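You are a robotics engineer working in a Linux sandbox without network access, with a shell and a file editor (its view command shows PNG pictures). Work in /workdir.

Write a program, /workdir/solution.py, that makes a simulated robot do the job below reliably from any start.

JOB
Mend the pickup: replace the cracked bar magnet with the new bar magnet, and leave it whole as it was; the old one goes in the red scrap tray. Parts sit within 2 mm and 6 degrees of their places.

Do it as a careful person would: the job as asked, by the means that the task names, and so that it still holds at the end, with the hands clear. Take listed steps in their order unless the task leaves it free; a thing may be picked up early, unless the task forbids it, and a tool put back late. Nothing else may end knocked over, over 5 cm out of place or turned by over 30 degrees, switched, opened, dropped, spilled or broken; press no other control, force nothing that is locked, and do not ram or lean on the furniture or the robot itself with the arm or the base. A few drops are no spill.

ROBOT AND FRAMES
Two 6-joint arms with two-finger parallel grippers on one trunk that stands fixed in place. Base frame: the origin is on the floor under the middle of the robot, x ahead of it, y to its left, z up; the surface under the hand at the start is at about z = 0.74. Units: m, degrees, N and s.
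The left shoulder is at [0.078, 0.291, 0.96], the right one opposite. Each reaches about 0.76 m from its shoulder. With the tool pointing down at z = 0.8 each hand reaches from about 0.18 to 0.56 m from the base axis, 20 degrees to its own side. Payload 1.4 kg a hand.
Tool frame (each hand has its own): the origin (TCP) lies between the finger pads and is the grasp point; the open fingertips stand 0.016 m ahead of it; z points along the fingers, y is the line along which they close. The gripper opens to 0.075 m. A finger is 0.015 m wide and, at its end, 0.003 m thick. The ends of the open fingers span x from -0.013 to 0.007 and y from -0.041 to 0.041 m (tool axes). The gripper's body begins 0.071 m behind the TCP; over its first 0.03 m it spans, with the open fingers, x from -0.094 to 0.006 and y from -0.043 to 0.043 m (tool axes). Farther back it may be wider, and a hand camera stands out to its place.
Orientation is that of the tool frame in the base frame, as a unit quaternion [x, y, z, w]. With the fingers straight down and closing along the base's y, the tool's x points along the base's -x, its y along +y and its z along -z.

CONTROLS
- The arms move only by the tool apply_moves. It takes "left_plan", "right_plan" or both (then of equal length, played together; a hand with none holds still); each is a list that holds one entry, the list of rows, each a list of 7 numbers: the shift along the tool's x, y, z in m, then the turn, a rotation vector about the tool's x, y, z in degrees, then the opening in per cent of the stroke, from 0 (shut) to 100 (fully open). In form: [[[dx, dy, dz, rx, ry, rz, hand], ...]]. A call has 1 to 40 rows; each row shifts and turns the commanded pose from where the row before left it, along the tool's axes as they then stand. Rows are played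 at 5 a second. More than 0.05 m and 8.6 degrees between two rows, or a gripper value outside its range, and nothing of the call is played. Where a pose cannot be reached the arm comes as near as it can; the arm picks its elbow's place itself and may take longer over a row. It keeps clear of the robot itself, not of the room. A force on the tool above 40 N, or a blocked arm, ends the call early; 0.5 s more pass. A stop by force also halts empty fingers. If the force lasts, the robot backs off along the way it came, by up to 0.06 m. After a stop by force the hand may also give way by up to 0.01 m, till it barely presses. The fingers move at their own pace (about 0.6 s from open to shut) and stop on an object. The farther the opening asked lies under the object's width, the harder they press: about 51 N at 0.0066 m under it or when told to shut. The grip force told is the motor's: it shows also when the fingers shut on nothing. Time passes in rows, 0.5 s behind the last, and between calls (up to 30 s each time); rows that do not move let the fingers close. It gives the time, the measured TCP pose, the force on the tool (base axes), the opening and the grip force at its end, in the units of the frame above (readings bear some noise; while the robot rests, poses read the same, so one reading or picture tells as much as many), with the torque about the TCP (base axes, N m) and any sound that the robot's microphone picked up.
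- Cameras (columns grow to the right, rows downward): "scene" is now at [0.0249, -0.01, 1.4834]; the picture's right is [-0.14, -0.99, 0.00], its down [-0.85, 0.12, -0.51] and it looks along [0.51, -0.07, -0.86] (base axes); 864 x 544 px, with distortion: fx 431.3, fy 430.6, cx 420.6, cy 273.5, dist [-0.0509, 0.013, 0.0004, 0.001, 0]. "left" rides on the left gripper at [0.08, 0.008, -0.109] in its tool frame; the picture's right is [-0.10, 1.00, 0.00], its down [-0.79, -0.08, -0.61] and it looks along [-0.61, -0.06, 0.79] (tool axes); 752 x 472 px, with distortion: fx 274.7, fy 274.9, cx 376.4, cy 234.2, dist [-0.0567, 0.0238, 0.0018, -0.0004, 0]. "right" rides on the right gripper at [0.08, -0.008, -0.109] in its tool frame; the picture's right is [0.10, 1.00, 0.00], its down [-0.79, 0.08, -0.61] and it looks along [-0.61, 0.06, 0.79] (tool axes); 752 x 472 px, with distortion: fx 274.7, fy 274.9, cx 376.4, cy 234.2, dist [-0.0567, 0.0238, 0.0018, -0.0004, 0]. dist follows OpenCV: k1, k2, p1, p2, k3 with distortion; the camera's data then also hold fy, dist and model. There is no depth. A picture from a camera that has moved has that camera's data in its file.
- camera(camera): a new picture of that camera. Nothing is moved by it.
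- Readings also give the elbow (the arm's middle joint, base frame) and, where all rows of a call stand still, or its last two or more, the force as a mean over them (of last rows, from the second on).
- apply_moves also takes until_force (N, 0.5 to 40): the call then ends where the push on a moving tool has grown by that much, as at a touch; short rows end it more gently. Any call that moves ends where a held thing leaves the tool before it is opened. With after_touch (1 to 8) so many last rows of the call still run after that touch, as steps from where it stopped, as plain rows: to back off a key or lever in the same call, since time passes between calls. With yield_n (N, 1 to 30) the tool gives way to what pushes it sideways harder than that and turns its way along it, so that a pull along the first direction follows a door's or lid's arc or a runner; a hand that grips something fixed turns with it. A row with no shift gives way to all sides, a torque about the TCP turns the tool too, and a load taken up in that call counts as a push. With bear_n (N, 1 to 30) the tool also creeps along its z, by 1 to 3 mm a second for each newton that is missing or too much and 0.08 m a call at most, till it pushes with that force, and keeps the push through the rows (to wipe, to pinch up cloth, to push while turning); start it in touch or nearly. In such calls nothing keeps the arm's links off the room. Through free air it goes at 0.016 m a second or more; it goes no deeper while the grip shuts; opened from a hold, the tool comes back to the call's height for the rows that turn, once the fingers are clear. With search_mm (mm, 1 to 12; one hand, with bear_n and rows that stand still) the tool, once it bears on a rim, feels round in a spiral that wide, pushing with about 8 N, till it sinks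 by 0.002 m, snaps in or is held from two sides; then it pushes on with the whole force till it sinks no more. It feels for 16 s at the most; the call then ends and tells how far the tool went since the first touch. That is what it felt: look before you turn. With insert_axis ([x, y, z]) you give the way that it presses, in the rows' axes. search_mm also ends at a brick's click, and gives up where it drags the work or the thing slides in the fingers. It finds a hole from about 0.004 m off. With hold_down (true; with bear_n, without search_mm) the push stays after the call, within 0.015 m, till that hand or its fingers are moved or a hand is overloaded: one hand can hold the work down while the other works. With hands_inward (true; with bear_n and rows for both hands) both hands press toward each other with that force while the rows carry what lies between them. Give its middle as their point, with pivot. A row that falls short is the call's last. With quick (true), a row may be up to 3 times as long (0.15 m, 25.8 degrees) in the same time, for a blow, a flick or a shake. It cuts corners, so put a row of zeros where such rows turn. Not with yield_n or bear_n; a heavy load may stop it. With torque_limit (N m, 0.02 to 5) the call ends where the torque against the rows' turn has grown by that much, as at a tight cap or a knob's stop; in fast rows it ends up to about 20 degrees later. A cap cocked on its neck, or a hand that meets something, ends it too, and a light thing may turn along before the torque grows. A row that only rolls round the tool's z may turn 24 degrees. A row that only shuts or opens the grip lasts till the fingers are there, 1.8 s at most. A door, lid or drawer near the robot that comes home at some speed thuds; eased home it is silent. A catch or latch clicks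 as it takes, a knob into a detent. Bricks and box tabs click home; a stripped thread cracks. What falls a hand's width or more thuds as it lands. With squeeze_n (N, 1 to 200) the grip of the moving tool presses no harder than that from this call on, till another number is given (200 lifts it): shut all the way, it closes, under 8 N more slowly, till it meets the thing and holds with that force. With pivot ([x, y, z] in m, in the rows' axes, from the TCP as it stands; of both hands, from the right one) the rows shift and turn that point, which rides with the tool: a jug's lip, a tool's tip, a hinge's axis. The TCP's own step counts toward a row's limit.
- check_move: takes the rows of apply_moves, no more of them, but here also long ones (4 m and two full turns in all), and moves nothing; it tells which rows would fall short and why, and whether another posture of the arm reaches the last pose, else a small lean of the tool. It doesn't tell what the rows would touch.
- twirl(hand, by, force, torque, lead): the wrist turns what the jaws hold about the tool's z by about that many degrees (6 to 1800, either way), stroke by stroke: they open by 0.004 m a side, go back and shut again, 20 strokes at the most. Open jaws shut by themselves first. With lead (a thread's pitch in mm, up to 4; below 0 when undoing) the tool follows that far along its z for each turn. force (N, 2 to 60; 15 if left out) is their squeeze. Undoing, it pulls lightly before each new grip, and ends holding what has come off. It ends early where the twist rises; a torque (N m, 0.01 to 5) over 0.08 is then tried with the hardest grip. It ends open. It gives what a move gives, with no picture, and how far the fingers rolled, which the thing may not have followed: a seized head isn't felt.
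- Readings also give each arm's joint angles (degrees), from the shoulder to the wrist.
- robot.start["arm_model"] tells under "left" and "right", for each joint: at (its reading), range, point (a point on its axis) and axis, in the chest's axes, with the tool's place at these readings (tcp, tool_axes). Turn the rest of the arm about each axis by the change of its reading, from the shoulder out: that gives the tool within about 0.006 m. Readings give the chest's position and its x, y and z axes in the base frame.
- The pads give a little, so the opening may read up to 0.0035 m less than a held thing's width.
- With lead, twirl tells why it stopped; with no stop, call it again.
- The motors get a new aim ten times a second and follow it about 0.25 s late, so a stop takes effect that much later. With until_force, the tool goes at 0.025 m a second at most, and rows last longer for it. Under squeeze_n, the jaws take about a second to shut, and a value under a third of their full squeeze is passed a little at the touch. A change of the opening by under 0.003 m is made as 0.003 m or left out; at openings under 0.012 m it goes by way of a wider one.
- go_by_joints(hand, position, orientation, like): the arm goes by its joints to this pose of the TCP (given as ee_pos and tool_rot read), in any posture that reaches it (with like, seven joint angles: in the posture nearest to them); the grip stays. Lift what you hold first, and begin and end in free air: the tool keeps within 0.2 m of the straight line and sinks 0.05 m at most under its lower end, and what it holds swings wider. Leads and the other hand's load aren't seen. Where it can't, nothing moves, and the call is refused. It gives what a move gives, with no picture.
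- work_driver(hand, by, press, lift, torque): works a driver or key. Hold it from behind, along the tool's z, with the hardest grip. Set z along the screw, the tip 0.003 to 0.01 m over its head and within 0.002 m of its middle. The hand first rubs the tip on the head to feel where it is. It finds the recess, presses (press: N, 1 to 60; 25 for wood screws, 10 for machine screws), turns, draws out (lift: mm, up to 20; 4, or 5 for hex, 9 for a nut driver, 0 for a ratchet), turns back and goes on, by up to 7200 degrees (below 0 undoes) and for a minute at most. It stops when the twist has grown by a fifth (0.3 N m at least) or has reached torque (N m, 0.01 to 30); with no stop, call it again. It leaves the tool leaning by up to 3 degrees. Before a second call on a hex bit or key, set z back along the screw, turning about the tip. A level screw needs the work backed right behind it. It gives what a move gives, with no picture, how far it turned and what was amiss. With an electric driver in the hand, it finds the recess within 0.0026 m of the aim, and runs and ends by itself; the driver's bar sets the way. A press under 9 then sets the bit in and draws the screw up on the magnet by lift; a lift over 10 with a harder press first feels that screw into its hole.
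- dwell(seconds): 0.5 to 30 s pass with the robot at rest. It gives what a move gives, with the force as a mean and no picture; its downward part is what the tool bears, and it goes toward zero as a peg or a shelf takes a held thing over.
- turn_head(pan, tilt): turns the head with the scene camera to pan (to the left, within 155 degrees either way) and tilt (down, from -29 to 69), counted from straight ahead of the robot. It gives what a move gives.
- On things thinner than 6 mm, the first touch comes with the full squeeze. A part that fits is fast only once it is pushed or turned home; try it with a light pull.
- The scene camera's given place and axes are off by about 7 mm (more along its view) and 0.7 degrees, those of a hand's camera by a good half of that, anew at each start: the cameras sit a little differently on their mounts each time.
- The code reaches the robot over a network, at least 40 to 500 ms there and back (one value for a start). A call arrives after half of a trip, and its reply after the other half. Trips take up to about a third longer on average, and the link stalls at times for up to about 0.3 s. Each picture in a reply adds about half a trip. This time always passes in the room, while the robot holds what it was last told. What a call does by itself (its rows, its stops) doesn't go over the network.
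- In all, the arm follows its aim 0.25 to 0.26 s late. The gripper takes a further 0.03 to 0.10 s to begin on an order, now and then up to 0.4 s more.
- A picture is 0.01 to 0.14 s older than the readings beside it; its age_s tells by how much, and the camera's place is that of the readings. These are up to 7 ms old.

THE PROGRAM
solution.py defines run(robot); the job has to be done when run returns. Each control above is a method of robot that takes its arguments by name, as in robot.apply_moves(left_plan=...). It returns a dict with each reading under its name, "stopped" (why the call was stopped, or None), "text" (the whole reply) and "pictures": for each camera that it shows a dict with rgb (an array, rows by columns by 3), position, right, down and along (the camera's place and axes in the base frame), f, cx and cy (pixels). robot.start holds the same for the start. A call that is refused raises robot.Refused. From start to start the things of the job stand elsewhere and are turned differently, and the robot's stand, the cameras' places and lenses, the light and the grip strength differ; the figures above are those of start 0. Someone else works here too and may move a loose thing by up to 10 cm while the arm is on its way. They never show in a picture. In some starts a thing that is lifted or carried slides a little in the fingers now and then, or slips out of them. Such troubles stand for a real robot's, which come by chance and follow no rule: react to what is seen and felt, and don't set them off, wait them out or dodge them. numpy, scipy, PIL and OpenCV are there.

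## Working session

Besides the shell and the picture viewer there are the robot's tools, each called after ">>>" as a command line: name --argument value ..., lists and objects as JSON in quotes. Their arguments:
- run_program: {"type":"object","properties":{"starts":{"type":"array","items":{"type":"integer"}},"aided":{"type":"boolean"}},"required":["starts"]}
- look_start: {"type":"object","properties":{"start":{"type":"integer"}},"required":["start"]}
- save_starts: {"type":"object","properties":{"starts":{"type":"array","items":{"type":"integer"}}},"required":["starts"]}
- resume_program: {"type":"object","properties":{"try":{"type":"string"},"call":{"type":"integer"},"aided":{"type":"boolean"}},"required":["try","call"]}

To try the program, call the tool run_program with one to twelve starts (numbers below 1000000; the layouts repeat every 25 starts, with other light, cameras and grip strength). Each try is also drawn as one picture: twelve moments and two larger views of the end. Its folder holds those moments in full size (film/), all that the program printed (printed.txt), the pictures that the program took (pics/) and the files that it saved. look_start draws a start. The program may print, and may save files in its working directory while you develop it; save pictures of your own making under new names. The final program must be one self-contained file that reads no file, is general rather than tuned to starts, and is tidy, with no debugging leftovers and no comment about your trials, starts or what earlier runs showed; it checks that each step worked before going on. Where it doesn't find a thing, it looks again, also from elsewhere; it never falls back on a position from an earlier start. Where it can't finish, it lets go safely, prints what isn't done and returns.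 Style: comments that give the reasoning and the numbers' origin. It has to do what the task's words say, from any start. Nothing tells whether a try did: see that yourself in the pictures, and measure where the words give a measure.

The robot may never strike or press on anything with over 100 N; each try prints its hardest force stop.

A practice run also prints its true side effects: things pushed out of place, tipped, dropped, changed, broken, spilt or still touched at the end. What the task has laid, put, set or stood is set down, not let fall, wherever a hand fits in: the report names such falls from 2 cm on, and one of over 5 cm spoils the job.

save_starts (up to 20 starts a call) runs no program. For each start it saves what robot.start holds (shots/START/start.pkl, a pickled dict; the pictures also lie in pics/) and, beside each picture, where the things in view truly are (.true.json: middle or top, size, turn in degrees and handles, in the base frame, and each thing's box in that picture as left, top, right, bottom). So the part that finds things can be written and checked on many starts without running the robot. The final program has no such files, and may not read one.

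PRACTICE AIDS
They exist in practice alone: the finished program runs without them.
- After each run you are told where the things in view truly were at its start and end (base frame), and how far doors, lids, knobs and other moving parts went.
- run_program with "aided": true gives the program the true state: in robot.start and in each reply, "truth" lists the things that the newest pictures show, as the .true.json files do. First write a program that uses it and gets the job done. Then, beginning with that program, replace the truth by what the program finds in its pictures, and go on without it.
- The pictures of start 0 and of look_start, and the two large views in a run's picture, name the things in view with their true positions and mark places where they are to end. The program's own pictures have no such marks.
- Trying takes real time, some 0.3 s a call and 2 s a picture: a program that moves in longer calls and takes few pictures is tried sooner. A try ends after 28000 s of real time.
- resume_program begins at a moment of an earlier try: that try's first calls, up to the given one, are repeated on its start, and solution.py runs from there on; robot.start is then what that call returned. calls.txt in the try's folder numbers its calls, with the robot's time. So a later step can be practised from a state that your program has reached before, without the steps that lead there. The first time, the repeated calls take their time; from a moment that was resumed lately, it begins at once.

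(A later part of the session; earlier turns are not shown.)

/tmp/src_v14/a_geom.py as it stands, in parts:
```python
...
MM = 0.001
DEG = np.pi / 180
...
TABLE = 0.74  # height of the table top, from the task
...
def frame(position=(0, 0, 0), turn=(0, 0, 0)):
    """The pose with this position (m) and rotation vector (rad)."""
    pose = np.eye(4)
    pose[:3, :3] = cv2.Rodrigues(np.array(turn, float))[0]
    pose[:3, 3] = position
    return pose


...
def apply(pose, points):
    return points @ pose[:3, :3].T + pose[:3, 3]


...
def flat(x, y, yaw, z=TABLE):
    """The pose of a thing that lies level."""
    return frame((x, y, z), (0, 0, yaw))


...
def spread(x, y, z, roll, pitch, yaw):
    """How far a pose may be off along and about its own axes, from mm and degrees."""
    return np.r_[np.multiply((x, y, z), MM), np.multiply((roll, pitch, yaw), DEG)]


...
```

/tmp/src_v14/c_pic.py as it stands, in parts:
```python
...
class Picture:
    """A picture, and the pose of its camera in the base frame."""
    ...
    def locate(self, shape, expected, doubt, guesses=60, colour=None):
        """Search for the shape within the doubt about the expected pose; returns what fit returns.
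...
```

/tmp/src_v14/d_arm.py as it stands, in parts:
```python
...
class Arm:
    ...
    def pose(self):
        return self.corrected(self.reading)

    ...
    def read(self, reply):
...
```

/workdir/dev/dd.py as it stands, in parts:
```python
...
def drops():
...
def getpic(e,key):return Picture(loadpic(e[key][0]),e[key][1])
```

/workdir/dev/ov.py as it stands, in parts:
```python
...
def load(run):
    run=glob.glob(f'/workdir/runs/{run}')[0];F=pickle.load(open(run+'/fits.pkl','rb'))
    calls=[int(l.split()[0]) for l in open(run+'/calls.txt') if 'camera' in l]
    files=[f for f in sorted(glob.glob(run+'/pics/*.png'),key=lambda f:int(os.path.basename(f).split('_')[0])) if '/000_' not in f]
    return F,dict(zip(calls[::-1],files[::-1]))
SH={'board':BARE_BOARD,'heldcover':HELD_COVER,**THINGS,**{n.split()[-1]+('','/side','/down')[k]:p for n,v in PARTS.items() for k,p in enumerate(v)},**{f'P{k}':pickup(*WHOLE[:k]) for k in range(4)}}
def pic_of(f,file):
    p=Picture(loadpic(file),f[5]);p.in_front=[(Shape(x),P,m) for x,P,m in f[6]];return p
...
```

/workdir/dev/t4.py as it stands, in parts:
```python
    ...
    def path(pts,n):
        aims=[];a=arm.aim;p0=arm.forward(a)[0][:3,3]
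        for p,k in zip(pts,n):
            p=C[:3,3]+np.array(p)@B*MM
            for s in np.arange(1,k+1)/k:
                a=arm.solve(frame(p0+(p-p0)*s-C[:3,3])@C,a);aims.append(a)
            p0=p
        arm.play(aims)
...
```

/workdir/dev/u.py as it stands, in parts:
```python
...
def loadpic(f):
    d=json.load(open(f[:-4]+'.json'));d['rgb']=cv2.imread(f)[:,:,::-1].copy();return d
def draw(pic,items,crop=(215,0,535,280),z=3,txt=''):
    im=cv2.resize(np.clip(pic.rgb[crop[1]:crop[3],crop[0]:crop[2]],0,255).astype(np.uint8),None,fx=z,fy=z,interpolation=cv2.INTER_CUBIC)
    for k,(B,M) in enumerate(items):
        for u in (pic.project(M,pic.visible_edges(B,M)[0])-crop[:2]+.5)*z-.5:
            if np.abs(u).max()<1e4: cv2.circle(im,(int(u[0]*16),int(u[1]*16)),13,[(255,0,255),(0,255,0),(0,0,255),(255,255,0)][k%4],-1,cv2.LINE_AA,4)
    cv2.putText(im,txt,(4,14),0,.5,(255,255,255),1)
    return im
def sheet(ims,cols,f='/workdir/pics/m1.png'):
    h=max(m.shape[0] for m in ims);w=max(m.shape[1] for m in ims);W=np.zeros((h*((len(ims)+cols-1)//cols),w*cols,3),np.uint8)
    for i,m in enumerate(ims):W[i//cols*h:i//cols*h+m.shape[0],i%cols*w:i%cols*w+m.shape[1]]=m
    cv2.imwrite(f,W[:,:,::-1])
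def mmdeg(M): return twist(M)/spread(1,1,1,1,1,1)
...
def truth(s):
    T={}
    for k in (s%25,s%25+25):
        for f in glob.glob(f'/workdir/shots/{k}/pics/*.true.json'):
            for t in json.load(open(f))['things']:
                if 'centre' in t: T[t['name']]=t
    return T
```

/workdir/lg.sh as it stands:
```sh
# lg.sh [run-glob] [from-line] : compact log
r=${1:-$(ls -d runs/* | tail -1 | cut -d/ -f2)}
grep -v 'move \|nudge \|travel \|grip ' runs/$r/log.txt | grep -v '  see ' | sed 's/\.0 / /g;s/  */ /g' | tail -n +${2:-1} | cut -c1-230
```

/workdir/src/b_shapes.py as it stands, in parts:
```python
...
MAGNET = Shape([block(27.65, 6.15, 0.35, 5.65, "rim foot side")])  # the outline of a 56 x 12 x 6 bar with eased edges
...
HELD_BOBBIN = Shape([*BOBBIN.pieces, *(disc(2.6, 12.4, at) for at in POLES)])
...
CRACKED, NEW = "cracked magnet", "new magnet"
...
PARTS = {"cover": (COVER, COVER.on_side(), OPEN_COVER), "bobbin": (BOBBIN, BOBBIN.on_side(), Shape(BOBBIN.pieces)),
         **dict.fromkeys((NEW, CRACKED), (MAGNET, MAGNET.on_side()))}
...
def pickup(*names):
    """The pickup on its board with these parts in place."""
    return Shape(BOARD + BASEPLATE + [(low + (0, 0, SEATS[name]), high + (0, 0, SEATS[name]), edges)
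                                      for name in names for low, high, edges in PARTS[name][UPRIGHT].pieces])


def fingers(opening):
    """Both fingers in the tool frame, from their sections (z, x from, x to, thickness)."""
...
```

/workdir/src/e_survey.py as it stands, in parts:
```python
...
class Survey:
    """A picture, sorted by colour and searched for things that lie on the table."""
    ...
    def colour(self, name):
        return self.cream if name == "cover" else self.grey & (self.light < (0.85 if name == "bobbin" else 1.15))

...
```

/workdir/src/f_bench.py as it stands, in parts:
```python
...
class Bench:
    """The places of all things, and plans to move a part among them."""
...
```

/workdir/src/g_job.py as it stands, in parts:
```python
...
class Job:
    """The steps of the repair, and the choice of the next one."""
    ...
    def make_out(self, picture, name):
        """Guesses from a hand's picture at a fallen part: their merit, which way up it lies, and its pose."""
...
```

```bash
cd /workdir; sh lg.sh 075_start118 | sed -n '/FAKE/,/Traceback/p' | cut -c1-260; python3 - <<'EOF'
import glob,collections
R=collections.defaultdict(list)
for p in ('05[467]','06[169]','07[0345]'):
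  for r in glob.glob(f'runs/{p}_*'):
    n=None
    for l in open(r+'/log.txt',errors='ignore'):
        w=l.split()
        if 'PICK' in l:n=w[3]
        if 'LANDED' in l:R[n].append((float(w[5]),r[5:8]+r[14:]))
for n in R:print(n,len(R[n]),sorted(R[n])[:8])
EOF
awk '$1>=165 && $1<=176' runs/075_start106/log.txt | sed 's/  */ /g' | cut -c1-150
```

```text
 53 99 FAKE SLIP bobbin 66
 53 99 TROUBLE the held thing left the tool (fake)
 59 111 ODD 
 59 111 SURVEY body 0 0 0; pickup 485 133 -90; leaflet 614 254 -89; tray 494 -153 -90; rest 416 -35 -90; new magnet 491 21 -115; cracked magnet 350 -465 -22; bobbin 405 158 -64; cover 392 255 -90; sill 476 137 -90
 59 111 INSPECT bobbin 404.6 157.6 740 0 0 -64.1
 62 124 in seat bobbin 0.21
 62 124 MADE OUT bobbin merit 0.88 way 0 403.2 159.2 740 0 0 -64.4 TRUE 414 155 z 6 yaw -64 tilt 0.0
 62 124 INSPECT cracked magnet 350 -464.5 740 0 0 -22.5
 66 142 in seat cracked magnet 0.04
 66 142 MADE OUT cracked magnet merit 0.00 way 0 0 0 0 0 0 0 TRUE 495 130 z 33 yaw -90 tilt 0.0
 69 149 in seat cracked magnet 0.10
 69 149 MADE OUT cracked magnet merit 0.00 way 0 0 0 0 0 0 0 TRUE 495 130 z 33 yaw -90 tilt 0.0
 72 160 in seat cracked magnet -0.15
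 72 160 MADE OUT cracked magnet merit 0.00 way 0 0 0 0 0 0 0 TRUE 495 130 z 33 yaw -90 tilt 0.0
 75 166 in seat cracked magnet -0.15
 75 166 MADE OUT cracked magnet merit 0.00 way 0 0 0 0 0 0 0 TRUE 495 130 z 33 yaw -90 tilt 0.0
 75 166 TROUBLE the cracked magnet cannot be found
 78 176 ODD 
 78 176 SURVEY body 0 0 0; pickup 485 133 -90; leaflet 614 254 -89; tray 494 -152 -90; rest 416 -35 -90; new magnet 491 21 -115; cracked magnet 350 -465 -22; bobbin 405 158 -64; cover 392 255 -90; sill 476 137 -90
 78 176 INSPECT cracked magnet 350 -464.5 740 0 0 -22.5
 81 189 in seat cracked magnet -0.01
 81 189 MADE OUT cracked magnet merit 0.00 way 0 0 0 0 0 0 0 TRUE 495 130 z 33 yaw -90 tilt 0.0
 84 198 in seat cracked magnet 0.15
 84 198 MADE OUT cracked magnet merit 0.47 way 1 457.6 -497.6 740 0 0 -2.5 TRUE 495 130 z 33 yaw -90 tilt 0.0
 87 206 in seat cracked magnet -0.15
 87 206 MADE OUT cracked magnet merit 0.00 way 0 0 0 0 0 0 0 TRUE 495 130 z 33 yaw -90 tilt 0.0
Traceback (most recent call last):
new 135 [(-1.7, '075103'), (-0.9, '066197'), (-0.9, '070169'), (-0.9, '074186'), (-0.8, '070168'), (-0.7, '069163'), (-0.7, '074188'), (-0.6, '057129')]
bobbin 121 [(-2.8, '075106'), (-2.1, '069158'), (-1.9, '066173'), (-1.9, '069159'), (-1.7, '073180'), (-1.6, '057127'), (-1.4, '070169'), (-1.3, '061140')]
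cover 125 [(-0.3, '056123'), (0.1, '066173'), (0.2, '056119'), (0.2, '056121'), (0.2, '069159'), (0.2, '073223'), (0.2, '073248'), (0.3, '061140')]
165 344 steer -0.7 1.9 h25 y1.2 | -0.1 1.0 h19 y0.4 | -2.1 0.9 h6 y-0.2 | -0.4 -0.6 h5 y0.1 m0.70 tilt 1.7 0.5 elbow 85
166 346 nudge -4.1 0.9 -10.2 | -1.7 -0.5 -0.1 left -0.9 -2.6 -1.0 | -1.7 -0.0 -0.3 F 0.1 -0.8 0.2
167 348 nudge 1.3 -2.8 -5.5 | -1.7 -0.0 -0.3 left -1.1 -0.4 -0.9 | -1.6 1.3 0.5 F -0.1 -0.8 0.3
168 351 nudge -1.1 -0.4 -5.4 | -1.6 1.3 0.5 left -0.6 -0.3 -1.5 | -1.5 1.7 0.4 F 0.3 1.4 0.8
169 353 nudge -0.6 -0.3 -6.0 | -1.5 1.7 0.4 left -2.5 0.4 -2.3 | -1.4 2.8 0.6 F 1.1 0.6 2.5
170 355 nudge -2.5 0.4 -6.8 | -1.4 2.8 0.6 left -2.1 -2.2 -6.9 | -1.3 3.4 -0.0 F 0.9 0.1 5.4
171 357 grip 0.0 -> 29.4
173 359 see heldbob 0.24 3.3 0.4 1.7 -0.0 -4.8 -0.1
174 362 move 0.0 0.0 20.0 | -0.0 -0.0 -0.0 left -1.6 -1.8 0.1 | 0.0 0.6 -0.4 F -0.2 -1.1 -2.6
175 362 INSERT
175 362 travel left err 3.6 -15.6 -7.8 7.5 1.5 -1.2
```

```bash
cd /workdir; python3 - <<'EOF'
import glob,collections
R=collections.defaultdict(list)
for p in ('05[467]','06[169]','07[0345]'):
  for r in glob.glob(f'runs/{p}_*'):
    on=0
    for l in open(r+'/log.txt',errors='ignore'):
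        w=l.split()
        if 'grip 0.0' in l:on=1;continue
        if on and ' see ' in l:R[w[3]].append((float(w[4]),r[5:8]+'_'+r[14:],w[0]))
        on=0
for n in R:print(n,len(R[n]),sorted(R[n])[:10], sorted(R[n])[len(R[n])//2][0])
EOF
ls runs/075_start118/pics | head -40 | tr '\n' ' '; sed -n 1,25p dev/ov.py
```

```text
P3 113 [(0.58, '066_173', '52'), (0.6, '061_138', '22'), (0.61, '073_222', '28'), (0.62, '066_197', '26'), (0.63, '057_135', '25'), (0.64, '056_122', '21'), (0.64, '074_222', '29'), (0.65, '057_124', '21'), (0.65, '061_140', '22'), (0.66, '061_146', '20')] 0.78
P2 114 [(0.53, '061_147', '61'), (0.55, '057_135', '55'), (0.55, '070_169', '54'), (0.56, '056_122', '52'), (0.56, '070_221', '46'), (0.57, '066_196', '50'), (0.58, '066_173', '78'), (0.58, '073_223', '54'), (0.58, '075_121', '52'), (0.59, '056_123', '52')] 0.72
P1 112 [(0.56, '057_135', '82'), (0.57, '066_173', '105'), (0.57, '066_197', '91'), (0.6, '069_160', '83'), (0.6, '070_221', '71'), (0.6, '073_271', '83'), (0.61, '054_103', '76'), (0.62, '061_147', '89'), (0.62, '073_222', '104'), (0.63, '056_122', '80')] 0.72
magnet 232 [(0.37, '061_146', '149'), (0.39, '061_147', '150'), (0.44, '073_222', '170'), (0.46, '074_222', '153'), (0.48, '057_135', '146'), (0.48, '066_197', '153'), (0.48, '070_174', '138'), (0.51, '061_145', '112'), (0.51, '066_151', '156'), (0.52, '061_147', '180')] 0.72
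bobbin 100 [(0.28, '057_134', '227'), (0.51, '070_221', '193'), (0.54, '057_135', '182'), (0.54, '057_135', '209'), (0.55, '061_137', '206'), (0.55, '070_221', '167'), (0.59, '073_271', '188'), (0.6, '066_173', '200'), (0.61, '070_169', '180'), (0.62, '056_120', '315')] 0.74
heldcover 114 [(0.55, '057_134', '300'), (0.55, '070_169', '221'), (0.56, '069_159', '249'), (0.57, '061_137', '248'), (0.57, '073_180', '219'), (0.57, '073_181', '341'), (0.58, '057_129', '227'), (0.58, '061_140', '212'), (0.58, '073_223', '216'), (0.59, '056_117', '264')] 0.66
heldbob 23 [(0.24, '075_106', '173'), (0.61, '074_187', '259'), (0.61, '075_100', '185'), (0.62, '075_100', '223'), (0.65, '075_100', '251'), (0.65, '075_109', '206'), (0.65, '075_115', '204'), (0.67, '074_189', '175'), (0.67, '075_115', '232'), (0.67, '075_121', '181')] 0.69
magnet/side 1 [(0.43, '070_174', '173')] 0.43
cover/down 2 [(0.75, '075_112', '266'), (0.89, '075_112', '297')] 0.89
000_left.json 000_left.png 000_right.json 000_right.png 000_scene.json 000_scene.png 005_scene.json 005_scene.png 010_left.json 010_left.png 012_left.json 012_left.png 015_left.json 015_left.png 017_left.json 017_left.png 019_left.json 019_left.png 024_left.json 024_left.png 028_left.json 028_left.png 030_left.json 030_left.png 034_left.json 034_left.png 044_left.json 044_left.png 048_left.json 048_left.png 050_left.json 050_left.png 052_left.json 052_left.png 055_left.json 055_left.png 058_left.json 058_left.png 062_left.json 062_left.png # ov.py run cols zoom call[:crop]...
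exec(open('/workdir/dev/u.py').read())
def load(run):
    run=glob.glob(f'/workdir/runs/{run}')[0];F=pickle.load(open(run+'/fits.pkl','rb'))
    calls=[int(l.split()[0]) for l in open(run+'/calls.txt') if 'camera' in l]
    files=[f for f in sorted(glob.glob(run+'/pics/*.png'),key=lambda f:int(os.path.basename(f).split('_')[0])) if '/000_' not in f]
    return F,dict(zip(calls[::-1],files[::-1]))
SH={'board':BARE_BOARD,'heldcover':HELD_COVER,**THINGS,**{n.split()[-1]+('','/side','/down')[k]:p for n,v in PARTS.items() for k,p in enumerate(v)},**{f'P{k}':pickup(*WHOLE[:k]) for k in range(4)}}
def pic_of(f,file):
    p=Picture(loadpic(file),f[5]);p.in_front=[(Shape(x),P,m) for x,P,m in f[6]];return p
if __name__=='__main__':
    F,files=load(sys.argv[1]);ims=[];z=float(sys.argv[3])
    for a in sys.argv[4:]:
        c,*cr=a.split(':');c=int(c);cr=tuple(map(int,cr[0].split(','))) if cr else (235,40,515,320)
        fs=[f for f in F if f[0] and int(f[0].split('_')[0])==c]
        p=Picture(loadpic(files[c]));im=draw(p,[],cr,z,f'{c} '+' '.join('%s %.2f'%(f[1],f[4]) for f in fs))
        for k,f in enumerate(fs[:3]):
            p=pic_of(f,files[c]);B=SH[f[1]] if f[7] is None else Shape(f[7]);it=[(B,f[3])]
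            L=[p.project(f[3],p.visible_edges(B,f[3])[0])]
            if k==0 and p.in_front and p.size[0]<800:
                B,P,_=p.in_front[0];keep=p.in_front;p.in_front=[];L.append(p.project(P,p.visible_edges(B,P)[0]))
            for j,U in enumerate(L):
                for u in (U-cr[:2]+.5)*z-.5:
                    if np.abs(u).max()<1e4: cv2.circle(im,(int(u[0]*16),int(u[1]*16)),13,(255,255,0) if j else [(255,0,255),(0,255,0),(0,0,255)][k%3],-1,cv2.LINE_AA,4)
        ims.append(im)
```

```bash
cd /workdir; cat > /tmp/k2.py <<'EOF'
exec(open('/workdir/dev/ov.py').read().split("if __name__")[0])
SH['heldbob']=HELD_BOBBIN
F,files=load('075_start118')
fs=[f for f in F if f[0]=='059_scene' and f[1]=='magnet']
p=pic_of(fs[0],files[59])
for f in fs:print(f[4],mmdeg(f[3]))
a=draw(p,[(MAGNET,f[3]) for f in fs],(430,150,864,450),1.6)
F,files=load('075_start106')
f=[f for f in F if f[0]=='173_left'][0];p=pic_of(f,files[173])
b=draw(p,[(HELD_BOBBIN,f[3])],(235,40,515,320),1.7)
sheet([a,b],2)
for d,g in (spread(3,.5,.9,.4,1.5,.4),40),(spread(4.5,.5,5,1.5,8,1.5),100):
    r=p.locate(HELD_BOBBIN,f[2],d,g);print(r[1],mmdeg(inv(f[2])@r[0]))
EOF
python3 /tmp/k2.py; grep -a -B3 -A12 "^227 " runs/057_start134/log.txt | sed 's/  */ /g' | cut -c1-120 | head -30
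```

```text
0.9812708918425981 [491.49  20.64 740.00   0.00  -0.00 -115.47]
0.4288550886996487 [790.30 -108.19 740.30  -0.00  -0.00 -88.73]
0.0 [696.00 -372.00 740.00  -0.00   0.00 -114.00]
0.4288550886996487 [790.30 -108.19 740.30  -0.00  -0.00 -88.73]
0.0 [696.00 -372.00 740.00  -0.00   0.00 -114.00]
0.7888546438816798 [350.00 -464.54 740.00  -0.01   0.00 157.54]
0.2402832324930863 [  3.28   0.40   1.71  -0.03  -4.82  -0.07]
0.47156572640150646 [ -3.69   0.36   8.13  -1.91  -5.57   0.05]
223 456 nudge 3.7 0.2 -2.8 | 1.0 -0.3 0.0 left 2.7 0.3 -0.9 | 0.9 0.5 0.1 F 1.1 0.7 5.0
224 458 nudge 2.7 0.3 -5.4 | 0.9 0.5 0.1 left 2.9 0.3 -5.6 | 0.7 1.3 0.0 F 0.2 1.5 8.9
225 461 grip 0.0 -> 29.4
227 463 see bobbin 0.28 1.9 1.3 0.0 -0.1 -0.7 0.3
229 466 SLID -0.1 -0.4 -0.3 -0.1 1.1 1.6 0.88 
229 466 LAY 380.0 90.0 740.0 0.0 0.0 90.0
229 466 travel left err 2.6 17.7 -1.4 -2.6 3.4 5.7
235 486 nudge -1.2 2.9 -7.0 | -0.8 -1.5 -0.1 left -1.3 -1.3 -0.8 | -0.7 -1.0 -0.2 F -2.5 1.6 2.3
236 488 nudge 0.5 -2.6 -5.3 | -0.7 -1.0 -0.2 left 0.3 -1.4 -5.1 | -0.4 -0.2 -0.0 F -0.9 -0.3 5.6
238 492 grip 43.1 -> 42.6
240 494 see bobbin 0.83 -1.6 -2.6 3.2 -2.2 2.7 -1.6
240 494 TRANSFER bobbin -> pickup
240 494 PICK bobbin left lean 10 ends False off 0 way 0 at 381.5 89.3 740.0 0.0 0.0 88.0
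241 496 grip 43.1 -> 42.8
241 496 travel left err 4.5 15.3 -5.5 0.3 5.5 5.8
243 499 see bobbin 0.95 1.8 -1.8 -1.0 -1.2 1.3 0.7
```

View /workdir/pics/m1.png

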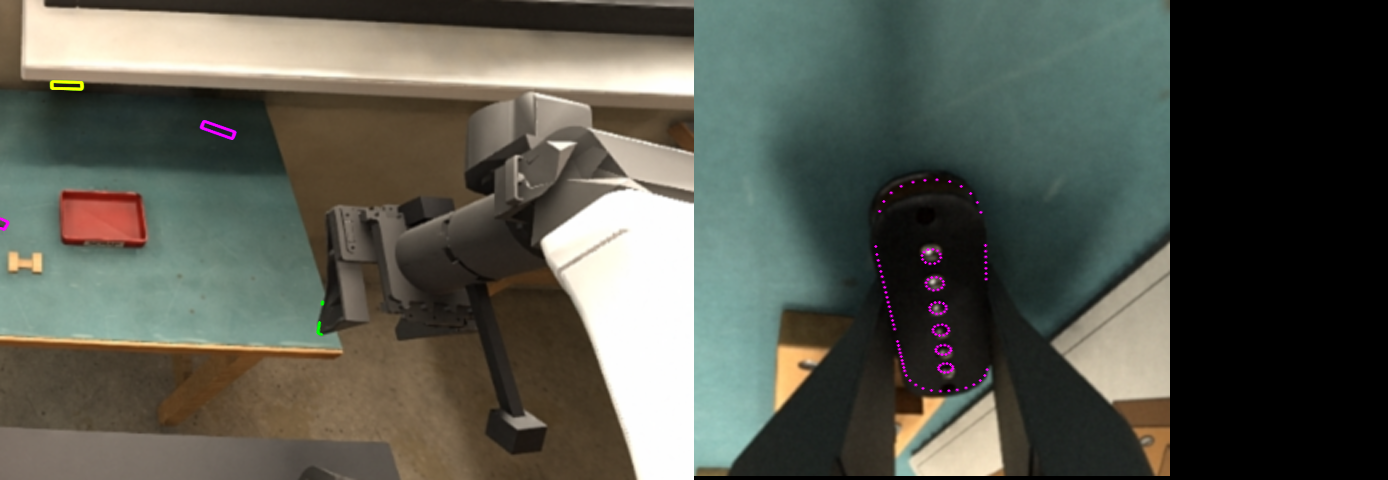

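```bash
cd /workdir; cat > /tmp/k3.py <<'EOF'
exec(open('/workdir/dev/ov.py').read().split("if __name__")[0])
F,files=load('075_start106')
ims=[]
for c in 195,198,204,220,226,244,256,264:
    f=[f for f in F if f[0] and int(f[0].split('_')[0])==c]
    if not f:print(c,'none');continue
    p=pic_of(f[0],files[c]);ims.append(draw(p,[],(255,20,495,300),1.45,str(c)))
sheet(ims,4)
EOF
python3 /tmp/k3.py; sh lg.sh 075_start106 | sed -n '/^ *272 /,$p' | grep -v "ODD $\|in seat" | head -60 | cut -c1-170
```

```text
272 616 ODD bobbin TRUE 435 189 z 14 yaw -79 tilt 90.0
272 616 SURVEY body 0 0 0; pickup 495 170 -90; leaflet 586 278 -95; tray 504 -123 -90; rest 423 -1 -90; new magnet 495 170 -90; bobbin 630 -262 -90; cover 394 301 -91; si
272 616 INSPECT bobbin 630.4 -262.1 740 0 0 -89.9
275 628 MADE OUT bobbin merit 0.49 way 1 436.4 180 740 0 0 -79.9 TRUE 435 189 z 14 yaw -79 tilt 90.0
278 640 MADE OUT bobbin merit 0.39 way 0 495.2 169.6 776 -0 -0 -90.4 TRUE 435 189 z 14 yaw -79 tilt 90.0
278 640 TRANSFER bobbin -> pickup
278 640 PICK bobbin left lean 15 ends False off 0 way 0 at 495.2 169.6 776 -0 -0 -90.4
287 658 steer -1 -0.6 h24 y-0.3 | -0.5 -0.7 h16 y0.1 | 0.7 -0.6 h6 y0 m0.75 tilt 0.5 0.7 elbow 76
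293 669 TROUBLE the fingers missed the bobbin
298 680 ODD bobbin TRUE 435 189 z 14 yaw -79 tilt 90.0
298 680 SURVEY body 0 0 0; pickup 495 170 -90; leaflet 586 278 -95; tray 504 -123 -90; rest 423 -1 -90; new magnet 495 170 -90; bobbin 630 -241 -89; cover 394 301 -91; si
298 680 INSPECT bobbin 630.2 -240.7 740 0 0 -88.9
301 693 MADE OUT bobbin merit 0.63 way 0 495.2 169.6 776 -0 -0 -90.4 TRUE 435 189 z 14 yaw -79 tilt 90.0
304 705 MADE OUT bobbin merit 0.38 way 1 434.9 179.1 740 0 0 100.2 TRUE 435 189 z 14 yaw -79 tilt 90.0
304 705 TRANSFER bobbin -> pickup
304 705 PICK bobbin left lean 10 ends False off 0 way 0 at 495.2 169.6 776 -0 -0 -90.4
313 721 steer -5 -0.2 h24 y0 | 1.5 -1.5 h20 y0.4 | 1.5 -0.5 h10 y-0.4 m0.77 tilt 0.1 0.1 elbow 73
319 732 TROUBLE the fingers missed the bobbin
324 743 ODD bobbin TRUE 435 189 z 14 yaw -79 tilt 90.0
324 743 SURVEY body 0 0 0; pickup 495 170 -90; leaflet 586 278 -95; tray 504 -123 -90; rest 423 -1 -90; new magnet 495 170 -90; bobbin 630 -191 -92; cover 394 301 -91; si
324 743 INSPECT bobbin 630 -191 740 -0 -0 -92.0
327 756 MADE OUT bobbin merit 0.00 way 0 0 0 0 0 0 0 TRUE 435 189 z 14 yaw -79 tilt 90.0
330 767 MADE OUT bobbin merit 0.40 way 1 435 179 740 0 0 -79.8 TRUE 435 189 z 14 yaw -79 tilt 90.0
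330 767 TRANSFER bobbin -> upright
330 767 PICK bobbin left lean 15 ends False off 0 way 1 at 435 179 740 0 0 -79.8
333 791 TROUBLE the left hand does not see the bobbin where it was
336 799 ODD bobbin TRUE 435 189 z 14 yaw -79 tilt 90.0
336 799 SURVEY body 0 0 0; pickup 495 170 -90; leaflet 586 278 -95; tray 504 -123 -90; rest 423 -1 -90; new magnet 495 170 -90; bobbin 630 -261 -90; cover 394 301 -91; si
336 799 INSPECT bobbin 630.4 -260.8 740 -0 -0 -90.4
339 812 MADE OUT bobbin merit 0.53 way 1 436.8 179.9 740 0 0 -79.9 TRUE 435 189 z 14 yaw -79 tilt 90.0
342 824 MADE OUT bobbin merit 0.32 way 0 495.2 169.6 776 -0 -0 -90.4 TRUE 435 189 z 14 yaw -79 tilt 90.0
342 824 TRANSFER bobbin -> upright
342 824 DRAG bobbin left lean 10 by -35 0.3 0 0 0 0.0
345 835 TROUBLE the left hand does not see the bobbin where it was
350 846 ODD bobbin TRUE 435 189 z 14 yaw -79 tilt 90.0
350 846 SURVEY body 0 0 0; pickup 495 170 -90; leaflet 586 278 -95; tray 504 -123 -90; rest 423 -1 -90; new magnet 495 170 -90; bobbin 631 -274 -89; cover 394 301 -91; si
350 846 INSPECT bobbin 630.6 -273.5 740 0 0 -89.2
353 859 MADE OUT bobbin merit 0.52 way 1 436.7 179.9 740 0 0 -79.9 TRUE 435 189 z 14 yaw -79 tilt 90.0
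356 870 MADE OUT bobbin merit 0.37 way 0 495.2 169.6 776 -0 -0 -90.4 TRUE 435 189 z 14 yaw -79 tilt 90.0
356 870 TRANSFER bobbin -> upright
356 870 PICK bobbin left lean 20 ends False off 0 way 1 at 436.7 179.9 740 0 0 -79.9
359 892 TROUBLE the left hand does not see the bobbin where it was
362 900 ODD bobbin TRUE 435 189 z 14 yaw -79 tilt 90.0
362 900 SURVEY body 0 0 0; pickup 495 170 -90; leaflet 586 278 -95; tray 503 -123 -90; rest 423 -1 -90; new magnet 495 170 -90; bobbin 630 -207 -92; cover 394 301 -91; si
362 900 INSPECT bobbin 630.1 -206.8 740 -0 -0 -92.0
365 913 MADE OUT bobbin merit 0.54 way 1 436.8 179.8 740 0 0 100 TRUE 435 189 z 14 yaw -79 tilt 90.0
368 924 MADE OUT bobbin merit 0.32 way 0 495.2 169.6 776 -0 -0 -90.4 TRUE 435 189 z 14 yaw -79 tilt 90.0
368 924 TRANSFER bobbin -> upright
368 924 DRAG bobbin left lean 10 by -35 0.3 0 0 0 0.0
371 935 TROUBLE the left hand does not see the bobbin where it was
376 947 ODD bobbin TRUE 435 189 z 14 yaw -79 tilt 90.0
376 947 SURVEY body 0 0 0; pickup 495 170 -90; leaflet 586 278 -95; tray 504 -123 -90; rest 423 -1 -90; new magnet 495 170 -90; bobbin 630 -167 -91; cover 394 301 -91; si
376 947 INSPECT bobbin 630.5 -166.8 740 -0 -0 -91.4
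379 960 MADE OUT bobbin merit 0.53 way 1 436.9 179.9 740 0 0 100.1 TRUE 435 189 z 14 yaw -79 tilt 90.0
382 971 MADE OUT bobbin merit 0.36 way 0 495.2 169.6 776 -0 -0 -90.4 TRUE 435 189 z 14 yaw -79 tilt 90.0
382 971 TRANSFER bobbin -> upright
382 971 PICK bobbin left lean 15 ends False off 0 way 1 at 436.9 179.9 740 0 0 100.1
385 990 TROUBLE the left hand does not see the bobbin where it was
388 998 ODD bobbin TRUE 435 189 z 14 yaw -79 tilt 90.0
388 998 SURVEY body 0 0 0; pickup 495 170 -90; leaflet 586 278 -95; tray 504 -123 -90; rest 423 -1 -90; new magnet 495 170 -90; bobbin 630 -180 89; cover 394 301 -91; sil
```

View /workdir/pics/m1.png

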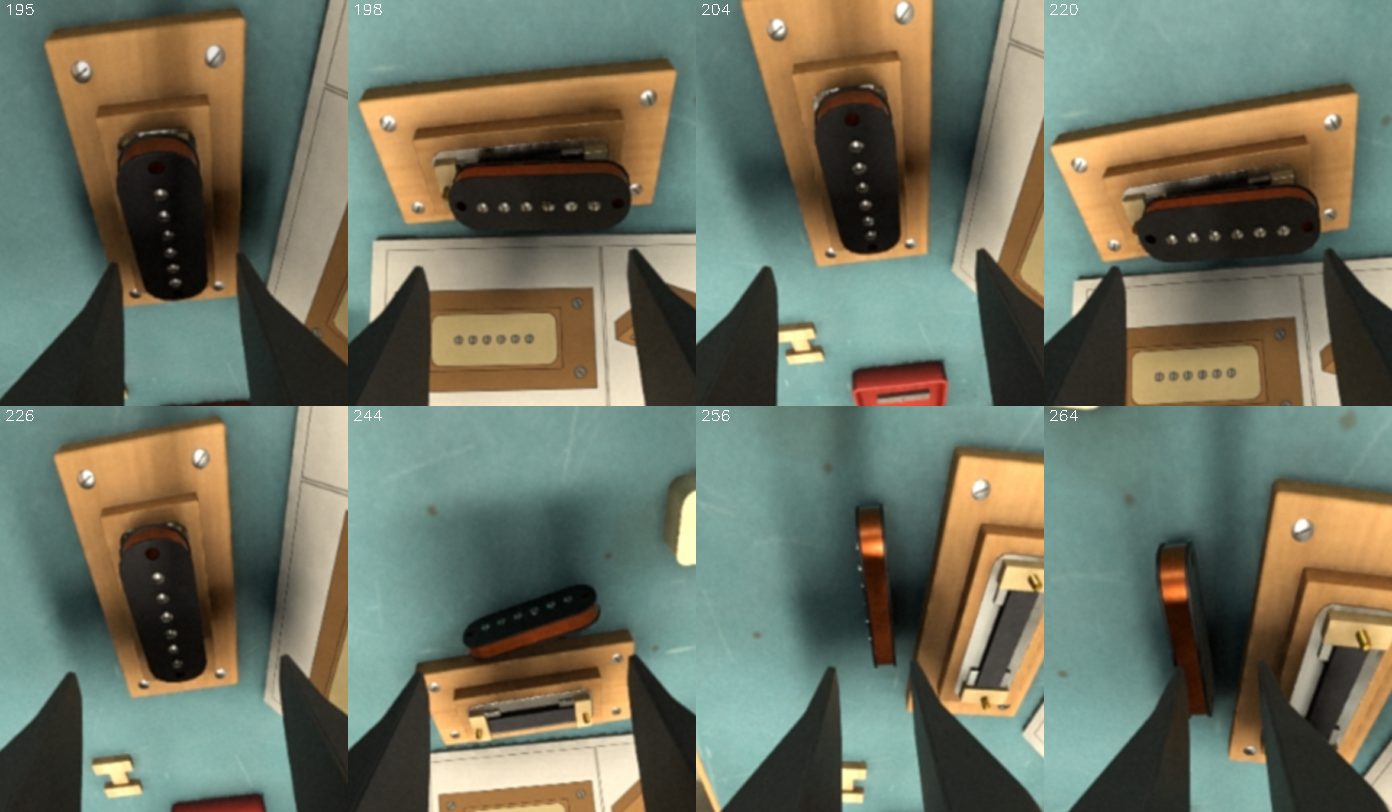

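```bash
cd /workdir; ls -t dev | head -40 | tr '\n' ' '; grep -l make_out dev/*.py; for r in $(grep -al "FAKE" runs/*/log.txt | cut -d/ -f2 | cut -c1-3 | sort -u); do echo -n "$r:$(cat runs/${r}_*/log.txt | grep -ac 'MADE OUT bobbin') "; done; echo; grep -ah "MADE OUT bobbin" runs/0[567]*/log.txt | awk '{print $NF}' | sort -n | awk '{k=int($1/15)*15;c[k]++} END{for(k in c)print k,c[k]}' | sort -n | tr '\n' ';'
```

```text
hook.py j8.py j7.py j6.py j5.py j4.py j3.py j2.py j1.py i6.py i5.py i4.py i3.py i2.py i1.py raw.py c6.py h5.py h4.py c2.py h3.py h2.py h1.py g8.py g7.py g6.py d20.py g5.py sub.py ov.py g4.py g3.py g2.py g1.py d21.py d18.py d8.py d19.py p2.py sim.py dev/c2.py
dev/c6.py
dev/h4.py
dev/hook.py
048:0 051:9 052:4 059:46 075:44 
-135 1;-90 3;-75 4;0 81;15 5;90 23;180 10;
```

```bash
cd /workdir; cat dev/c6.py; echo ------; cat dev/c2.py; echo -----; cat dev/h4.py | head -30
```

```text
exec(open('/workdir/dev/dd.py').read().replace("PICKUP[2-k]","pickup(*[CRACKED,'bobbin'][:2-k])"))
ims=[];sel=[int(a) for a in sys.argv[1:]];D=drops()
for i,e in enumerate(D):
    if sel and i not in sel:continue
    P=getpic(e,'hand');t0=time.time()
    hand='left' if 'left' in e['hand'][0] else 'right'
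    P.in_front=[(fingers(.075),P.pose@inv(np.load(f'dev/mount{e["s"]}{hand}.npy')),.8*MM)]
    B=Bench([]);B.seated=[CRACKED,'bobbin'][:2-e['k']];B.place['pickup']=e['pk'];name=['cover','bobbin',CRACKED][e['k']]
    N={'red scrap tray':'tray','magnet rest':'rest','new bar magnet':NEW,'pickup leaflet':'leaflet'}
    B.place.update({N[n]:flat(*t['centre'][:2],t['yaw']*DEG) for n,t in e['T'].items() if n in N})
    if 'leaflet' in B.place:B.place['leaflet']=B.place['leaflet']@frame((0,-.0765,0))
    d=os.path.dirname(e['hand'][0])[:-5];n=int([l for l in open(d+'/log.txt',errors='ignore') if ' DROP ' in l][e['k']].split()[0]);TT=pickle.load(open(d+'/truth.pkl','rb'))[n]
    for n,tn in [('cover','pickup cover'),('bobbin','wound bobbin')][:e['k']]+[(NEW,'new bar magnet')]:
        if tn in TT:t=TT[tn];B.place[n]=flat(*t['centre'][:2],t['yaw']*DEG);B.way[n]=int(t['tilt']==90)
    B.place[name]=flat(*e['c'][:2],0)
    J=Job.__new__(Job);J.bench=B;J.unsure={name:B.place[name]}
    G=J.make_out(P,name)
    for m,way,M in G:print("    %.2f way %d"%(m,way),(1000*(apply(M,np.array([0,0,PARTS[name][way].size[2]/2]))-e["c"])).round(1),"tilt %.0f"%(np.arccos(min(1,M[2,2]))/DEG))
    m,way,M=max(G,key=lambda g:g[0],default=(0,0,None))
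    if M is None:print(i,'none');continue
    sh=PARTS[name][way];c=apply(M,np.array([0,0,sh.size[2]/2]));tilt=np.arccos(M[2,2])/DEG
    print(i,e['s'],'cbm'[e['k']],'%.2f'%m,'d',(1000*(c-e['c'])).round().astype(int),'yaw %.0f'%((heading(M)/DEG-e['yaw']+90)%180-90),'way %d tilt %.0f/%.0f'%(way,tilt,e['tilt']),'%.0fs'%(time.time()-t0),flush=True)
    u,v=P.project(np.eye(4),e['c'][None])[0].astype(int).clip([90,90],[660,380])
    ims.append(draw(P,[(sh,M)],(u-90,v-90,u+90,v+90),2,str(i)))
if sel:sheet(ims,4)
------
exec(open('/workdir/dev/dd.py').read().replace("PICKUP[2-k]","pickup(*[CRACKED,'bobbin'][:2-k])"))
ims=[];sel=[int(a) for a in sys.argv[1:]];D=drops()
for i,e in enumerate(D):
    if sel and i not in sel:continue
    P=getpic(e,'hand');t0=time.time()
    hand='left' if 'left' in e['hand'][0] else 'right'
    P.in_front=[(fingers(.075),P.pose@inv(np.load(f'dev/mount{e["s"]}{hand}.npy')),.8*MM)]
    B=Bench([]);B.seated=[CRACKED,'bobbin'][:2-e['k']];B.place['pickup']=e['pk'];name=['cover','bobbin',CRACKED][e['k']]
    N={'red scrap tray':'tray','magnet rest':'rest','new bar magnet':NEW,'pickup leaflet':'leaflet'}
    B.place.update({N[n]:flat(*t['centre'][:2],t['yaw']*DEG) for n,t in e['T'].items() if n in N})
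    if 'leaflet' in B.place:B.place['leaflet']=B.place['leaflet']@frame((0,-.0765,0))
    d=os.path.dirname(e['hand'][0])[:-5];n=int([l for l in open(d+'/log.txt',errors='ignore') if ' DROP ' in l][e['k']].split()[0]);TT=pickle.load(open(d+'/truth.pkl','rb'))[n]
    for n,tn in [('cover','pickup cover'),('bobbin','wound bobbin')][:e['k']]+[(NEW,'new bar magnet')]:
        if tn in TT:t=TT[tn];B.place[n]=flat(*t['centre'][:2],t['yaw']*DEG);B.way[n]=int(t['tilt']==90)
    B.place[name]=flat(*e['c'][:2],0)
    J=Job.__new__(Job);J.bench=B;J.unsure={name:B.place[name]}
    m,way,M=max(J.make_out(P,name),key=lambda g:g[0],default=(0,0,None))
    if M is None:print(i,'none');continue
    sh=PARTS[name][way];c=apply(M,np.array([0,0,sh.size[2]/2]));tilt=np.arccos(M[2,2])/DEG
    print(i,e['s'],'cbm'[e['k']],'%.2f'%m,'d',(1000*(c-e['c'])).round().astype(int),'yaw %.0f'%((heading(M)/DEG-e['yaw']+90)%180-90),'way %d tilt %.0f/%.0f'%(way,tilt,e['tilt']),'%.0fs'%(time.time()-t0),flush=True)
    u,v=P.project(np.eye(4),e['c'][None])[0].astype(int).clip([90,90],[660,380])
    ims.append(draw(P,[(sh,M)],(u-90,v-90,u+90,v+90),2,str(i)))
if sel:sheet(ims,4)
-----
# h4.py run state-call picture-call... : the guesses of make_out
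exec(open('/workdir/dev/ov.py').read().split("if __name__")[0])
import zlib
run=sys.argv[1];F,files=load(run);c=int(sys.argv[2]);arms,B=state_=None,None
D=pickle.loads(zlib.decompress(pickle.load(open(f'/workdir/runs/{run}/states.pkl','rb'))[c]));B=Bench([]);B.__dict__.update(D['bench'])
J=Job.__new__(Job);J.__dict__.update(D['job']);J.bench=B;J.in_vain={n:[] for n in PARTS};name=os.environ.get('NAME') or D['args'][1];ims=[]
if name in B.seated:B.seated.remove(name)
if os.environ.get('AT'):B.place[name]=flat(*eval(os.environ['AT']),0)
J.unsure.setdefault(name,B.place[name])
for k in map(int,sys.argv[3:]):
    f=[f for f in F if f[0] and int(f[0].split('_')[0])==k][-1];p=pic_of(f,files[k]);V=Survey(p);mask=V.colour(name)
    print(k,'seat %.2f'%J.seen_in_seat(V,name),'with/without',[round(p.locate(pickup(*B.seated,*x),B.place['pickup'],.3*NEAR,10)[1],2) for x in([name],[])])
    G=sorted(V.fallen(name,mask,B.place[name][:2,3],B.settler(name)),key=lambda g:-g[3])
    for way,pose,level,fit in G[:4]:print('  ',way,level,'%.2f'%fit,mmdeg(pose),np.array(V.overlap(PARTS[name][way],pose,mask)))
    m,way,M=max(J.make_out(p,name),key=lambda g:g[0],default=(0,0,B.place[name]));print('  best %.2f'%m,way,mmdeg(M))
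    u,v=p.project(M,np.zeros((1,3)))[0].astype(int).clip([120,120],[630,350])
    ims.append(draw(p,[(PARTS[name][way],M)],(u-120,v-120,u+120,v+120),1.5,str(k)))
sheet(ims,4)
```

```bash
cd /workdir; cat > dev/k4.py <<'EOF'
# benchmark of make_out for the bobbin
exec(open('/workdir/dev/dd.py').read().replace("PICKUP[2-k]","pickup(*[CRACKED,'bobbin'][:2-k])"))
exec(open('/workdir/dev/ov.py').read().split("if __name__")[0].split('\n',2)[2])
import zlib,re
from multiprocessing import Pool
NAME=os.environ.get('NAME','bobbin');KK={'cover':0,'bobbin':1,CRACKED:2}.get(NAME)
def cases():
    out=[]
    for i,e in enumerate(drops()):
        if e['k']==KK:out.append(('drop',i))
    for r in sorted(glob.glob('/workdir/runs/0[5-9]*')):
        if not os.path.exists(r+'/log.txt'):continue
        ins=None;n=0
        for l in open(r+'/log.txt',errors='ignore'):
            if 'INSPECT '+NAME in l:ins=int(l.split()[0]);n+=1
            if 'MADE OUT '+NAME in l and 'TRUE' in l and n<5:out.append((os.path.basename(r),ins,int(l.split()[0]),[float(x) for x in re.findall(r'-?[\d.]+',l.split('TRUE')[1])]))
    return out
def setup(c):
    J=Job.__new__(Job);J.bench=B=Bench([]);name=NAME
    if c[0]=='drop':
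        e=drops()[c[1]];P=getpic(e,'hand');hand='left' if 'left' in e['hand'][0] else 'right'
        P.in_front=[(fingers(.075),P.pose@inv(np.load(f'/workdir/dev/mount{e["s"]}{hand}.npy')),.8*MM)]
        B.seated=[CRACKED,'bobbin'][:2-e['k']];B.place['pickup']=e['pk']
        N={'red scrap tray':'tray','magnet rest':'rest','new bar magnet':NEW,'pickup leaflet':'leaflet'}
        B.place.update({N[n]:flat(*t['centre'][:2],t['yaw']*DEG) for n,t in e['T'].items() if n in N})
        if 'leaflet' in B.place:B.place['leaflet']=B.place['leaflet']@frame((0,-.0765,0))
        d=os.path.dirname(e['hand'][0])[:-5];n=int([l for l in open(d+'/log.txt',errors='ignore') if ' DROP ' in l][e['k']].split()[0]);TT=pickle.load(open(d+'/truth.pkl','rb'))[n]
        for n,tn in [('cover','pickup cover'),('bobbin','wound bobbin')][:e['k']]+[(NEW,'new bar magnet')]:
            if tn in TT:t=TT[tn];B.place[n]=flat(*t['centre'][:2],t['yaw']*DEG);B.way[n]=int(t['tilt']==90)
        B.place[name]=flat(*e['c'][:2],0);J.unsure={name:B.place[name]}
        return J,P,np.array(e['c']),e['tilt']
    run,ins,k,T=c;F,files=load(run)
    D=pickle.loads(zlib.decompress(pickle.load(open(f'/workdir/runs/{run}/states.pkl','rb'))[ins]));B.__dict__.update(D['bench']);J.__dict__.update(D['job']);B.way[name]=0
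    fs=[f for f in F if f[0] and int(f[0].split('_')[0])==k];p=pic_of(fs[-1],files[k])
    pk=B.place['pickup'][:2,3];true=np.array([min((.495,.545),key=lambda v:abs(v-pk[0])),min((.08,.13,.18,.23),key=lambda v:abs(v-pk[1]))])
    c3=np.r_[np.array(T[:2])*MM+pk-true,TABLE+T[2]*MM]
    if norm(B.place[name][:2,3]-c3[:2])>.1:B.place[name]=J.unsure[name]
    return J,p,c3,T[4]
def one(c):
    try:J,p,c3,tilt=setup(c)
    except Exception as e:return None
    G=J.make_out(p,NAME);R=[]
    for m,way,M in sorted(G,key=lambda g:-g[0]):
        sh=PARTS[NAME][way];d=1000*(apply(M,np.array([0,0,sh.size[2]/2]))-c3);t=np.arccos(min(1,M[2,2]))/DEG
        tw=0 if tilt<45 else 1 if tilt<135 else 2;tt=abs(tilt-90*tw)
        R.append((m,way,d,t,way==tw and norm(d[:2])<9 and abs(d[2])<4 and abs(t-tt)<12))
    return R,tilt,(c3[2]-TABLE)*1000
if __name__=='__main__':
    C=cases();sel=[int(a) for a in sys.argv[1:]];I=sel or range(len(C))
    with Pool(2) as P:RR=P.map(one,[C[i] for i in I],1)
    good=0
    for i,r in zip(I,RR):
        if r is None:continue
        R,tilt,z=r;ok=bool(R and R[0][4]);good+=ok
        if sel or not ok:print(i,C[i][0][-9:],C[i][1:3][-1],'tilt %.0f z %.0f:'%(tilt,z),' | '.join('%.2f w%d %s t%.0f%s'%(m,w,d.round().astype(int),t,'*'*int(o)) for m,w,d,t,o in R[:2]),'right:',max([round(x[0],2) for x in R if x[4]],default=None))
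    print(good,'of',sum(r is not None for r in RR),'merits of good',np.percentile([r[0][0][0] for r in RR if r and r[0] and r[0][0][4]],[0,10,50,90]))
EOF
time python3 dev/k4.py 2>&1 | tail -60
```

```text
27 _start135 220 tilt 22 z 20: 0.66 w0 [  5 -83  22] t0 | 0.40 w0 [ 2  0 -2] t21* right: 0.4
30 _start135 263 tilt 22 z 20:  right: None
31 _start135 266 tilt 22 z 20:  right: None
38 59_start2 187 tilt 0 z 42: 0.74 w0 [-2 12  0] t10 | 0.58 w0 [-2 12  1] t26 right: None
42 59_start2 234 tilt 0 z 42: 0.59 w0 [-2 11 -2] t10 | 0.58 w0 [-2 11 -2] t10 right: None
45 59_start2 244 tilt 0 z 42: 0.30 w0 [  33 -120    0] t0 right: None
46 59_start2 286 tilt 0 z 42: 0.56 w2 [-2 15 -2] t36 | 0.56 w2 [-2 15 -1] t36 right: None
49 59_start2 296 tilt 0 z 42:  right: None
50 59_start2 302 tilt 0 z 42:  right: None
51 59_start2 305 tilt 0 z 42:  right: None
52 59_start2 308 tilt 0 z 42:  right: None
53 59_start2 312 tilt 0 z 42:  right: None
55 60_start2 187 tilt 0 z 42: 0.67 w0 [-2 12  0] t13 | 0.56 w0 [-2 13  1] t25 right: None
56 _start100 64 tilt 14 z 9: 0.54 w0 [142  -1  33] t0 | 0.45 w0 [52 -3 -3] t0 right: None
57 _start100 67 tilt 14 z 9: 0.63 w0 [142  -1  33] t0 right: None
58 _start100 92 tilt 14 z 9: 0.56 w0 [142  -1  33] t0 | 0.46 w2 [50 -1 -3] t0 right: None
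59 _start100 96 tilt 14 z 9:  right: None
60 _start100 99 tilt 14 z 9: 0.54 w0 [50 -3 -3] t0 | 0.54 w0 [50 -3 -3] t0 right: None
61 _start100 102 tilt 14 z 9: 0.56 w0 [49 -2 -3] t0 | 0.51 w1 [53  0  6] t0 right: None
62 _start100 196 tilt 0 z 6: 0.88 w0 [56 -2  0] t0 | 0.88 w0 [56 -2  0] t0 right: None
63 _start100 208 tilt 0 z 6: 0.87 w0 [50  2  0] t0 | 0.87 w0 [50  2  0] t0 right: None
66 _start106 60 tilt 13 z 14: 0.62 w0 [ 6  2 -8] t0 | 0.62 w0 [ 6  2 -8] t0 right: 0.53
67 _start106 198 tilt 7 z 47: 0.50 w1 [ 2 -1  4] t2 | 0.36 w2 [ 31 -10 -20] t46 right: None
68 _start106 201 tilt 7 z 47:  right: None
69 _start106 204 tilt 7 z 47: 0.46 w0 [-1 -7 -5] t0 | 0.34 w0 [ 0  1 -8] t6 right: None
70 _start106 207 tilt 7 z 47: 0.49 w0 [-1 -7 -5] t0 | 0.39 w0 [ 0  1 -8] t6 right: None
71 _start106 220 tilt 7 z 47: 0.53 w2 [ 9  1 -7] t20 | 0.45 w1 [ 1 -1  3] t3 right: None
72 _start106 223 tilt 7 z 47: 0.49 w1 [ 1 -1  3] t2 | 0.46 w1 [ 1 -1  3] t1 right: None
73 _start106 226 tilt 7 z 47: 0.53 w0 [-1 -2 -5] t5 | 0.52 w0 [-1 -7 -5] t0 right: None
74 _start106 229 tilt 7 z 47: 0.52 w0 [-1 -7 -5] t0 | 0.44 w0 [ 0  0 -8] t6 right: None
77 _start106 250 tilt 90 z 14: 0.36 w2 [-145   42   -8] t0 | 0.36 w2 [-164  -19   -8] t0 right: None
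78 _start106 253 tilt 90 z 14: 0.41 w0 [-141   24   -8] t0 | 0.36 w2 [-165  -23   -8] t0 right: None
49 of 81 merits of good [  0.43   0.57   0.77   0.92]
real	2m5.682s
user	4m4.549s
sys	0m1.352s
```

```bash
cd /workdir; cat > /tmp/k5.py <<'EOF'
exec(open('/workdir/dev/ov.py').read().split("if __name__")[0])
F,files=load('075_start106')
ims=[]
for c in 198,244,256,264:
    f=[f for f in F if f[0] and int(f[0].split('_')[0])==c]
    p=pic_of(f[0],files[c]);V=Survey(p)
    red, green, blue = cv2.split(cv2.GaussianBlur(p.rgb, (0, 0), 0.7) + 4)
    w0=np.log(2*red/(green+blue));y0=np.log(green/blue)
    w=w0-np.median(w0[V.bare]);y=V.tint-w
    ims.append(draw(p,[],(255,60,495,240),1.45,str(c)))
    q=Picture(loadpic(files[c]));q.rgb=np.dstack([(w>.95)*255.,V.colour('bobbin')*160.,V.red*255.])
    ims.append(draw(q,[],(255,60,495,240),1.45))
    m=(w>.95)&V.unclaimed;m[240:]=0
    print(c,np.percentile(w[m],[10,50,90]),np.percentile(y[m],[10,50,90]),np.percentile(V.light[m],[10,50,90]))
sheet(ims,4)
EOF
python3 /tmp/k5.py
```

```text
198 [  1.06   1.37   1.75] [  0.15   0.21   0.61] [  0.32   0.56   0.85]
244 [  0.97   1.19   1.45] [  0.17   0.66   0.95] [  0.22   0.31   0.40]
256 [  0.98   1.23   1.49] [  0.56   0.75   1.04] [  0.21   0.30   0.71]
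264 [  0.96   1.25   1.50] [  0.59   0.75   1.01] [  0.17   0.27   0.80]
```

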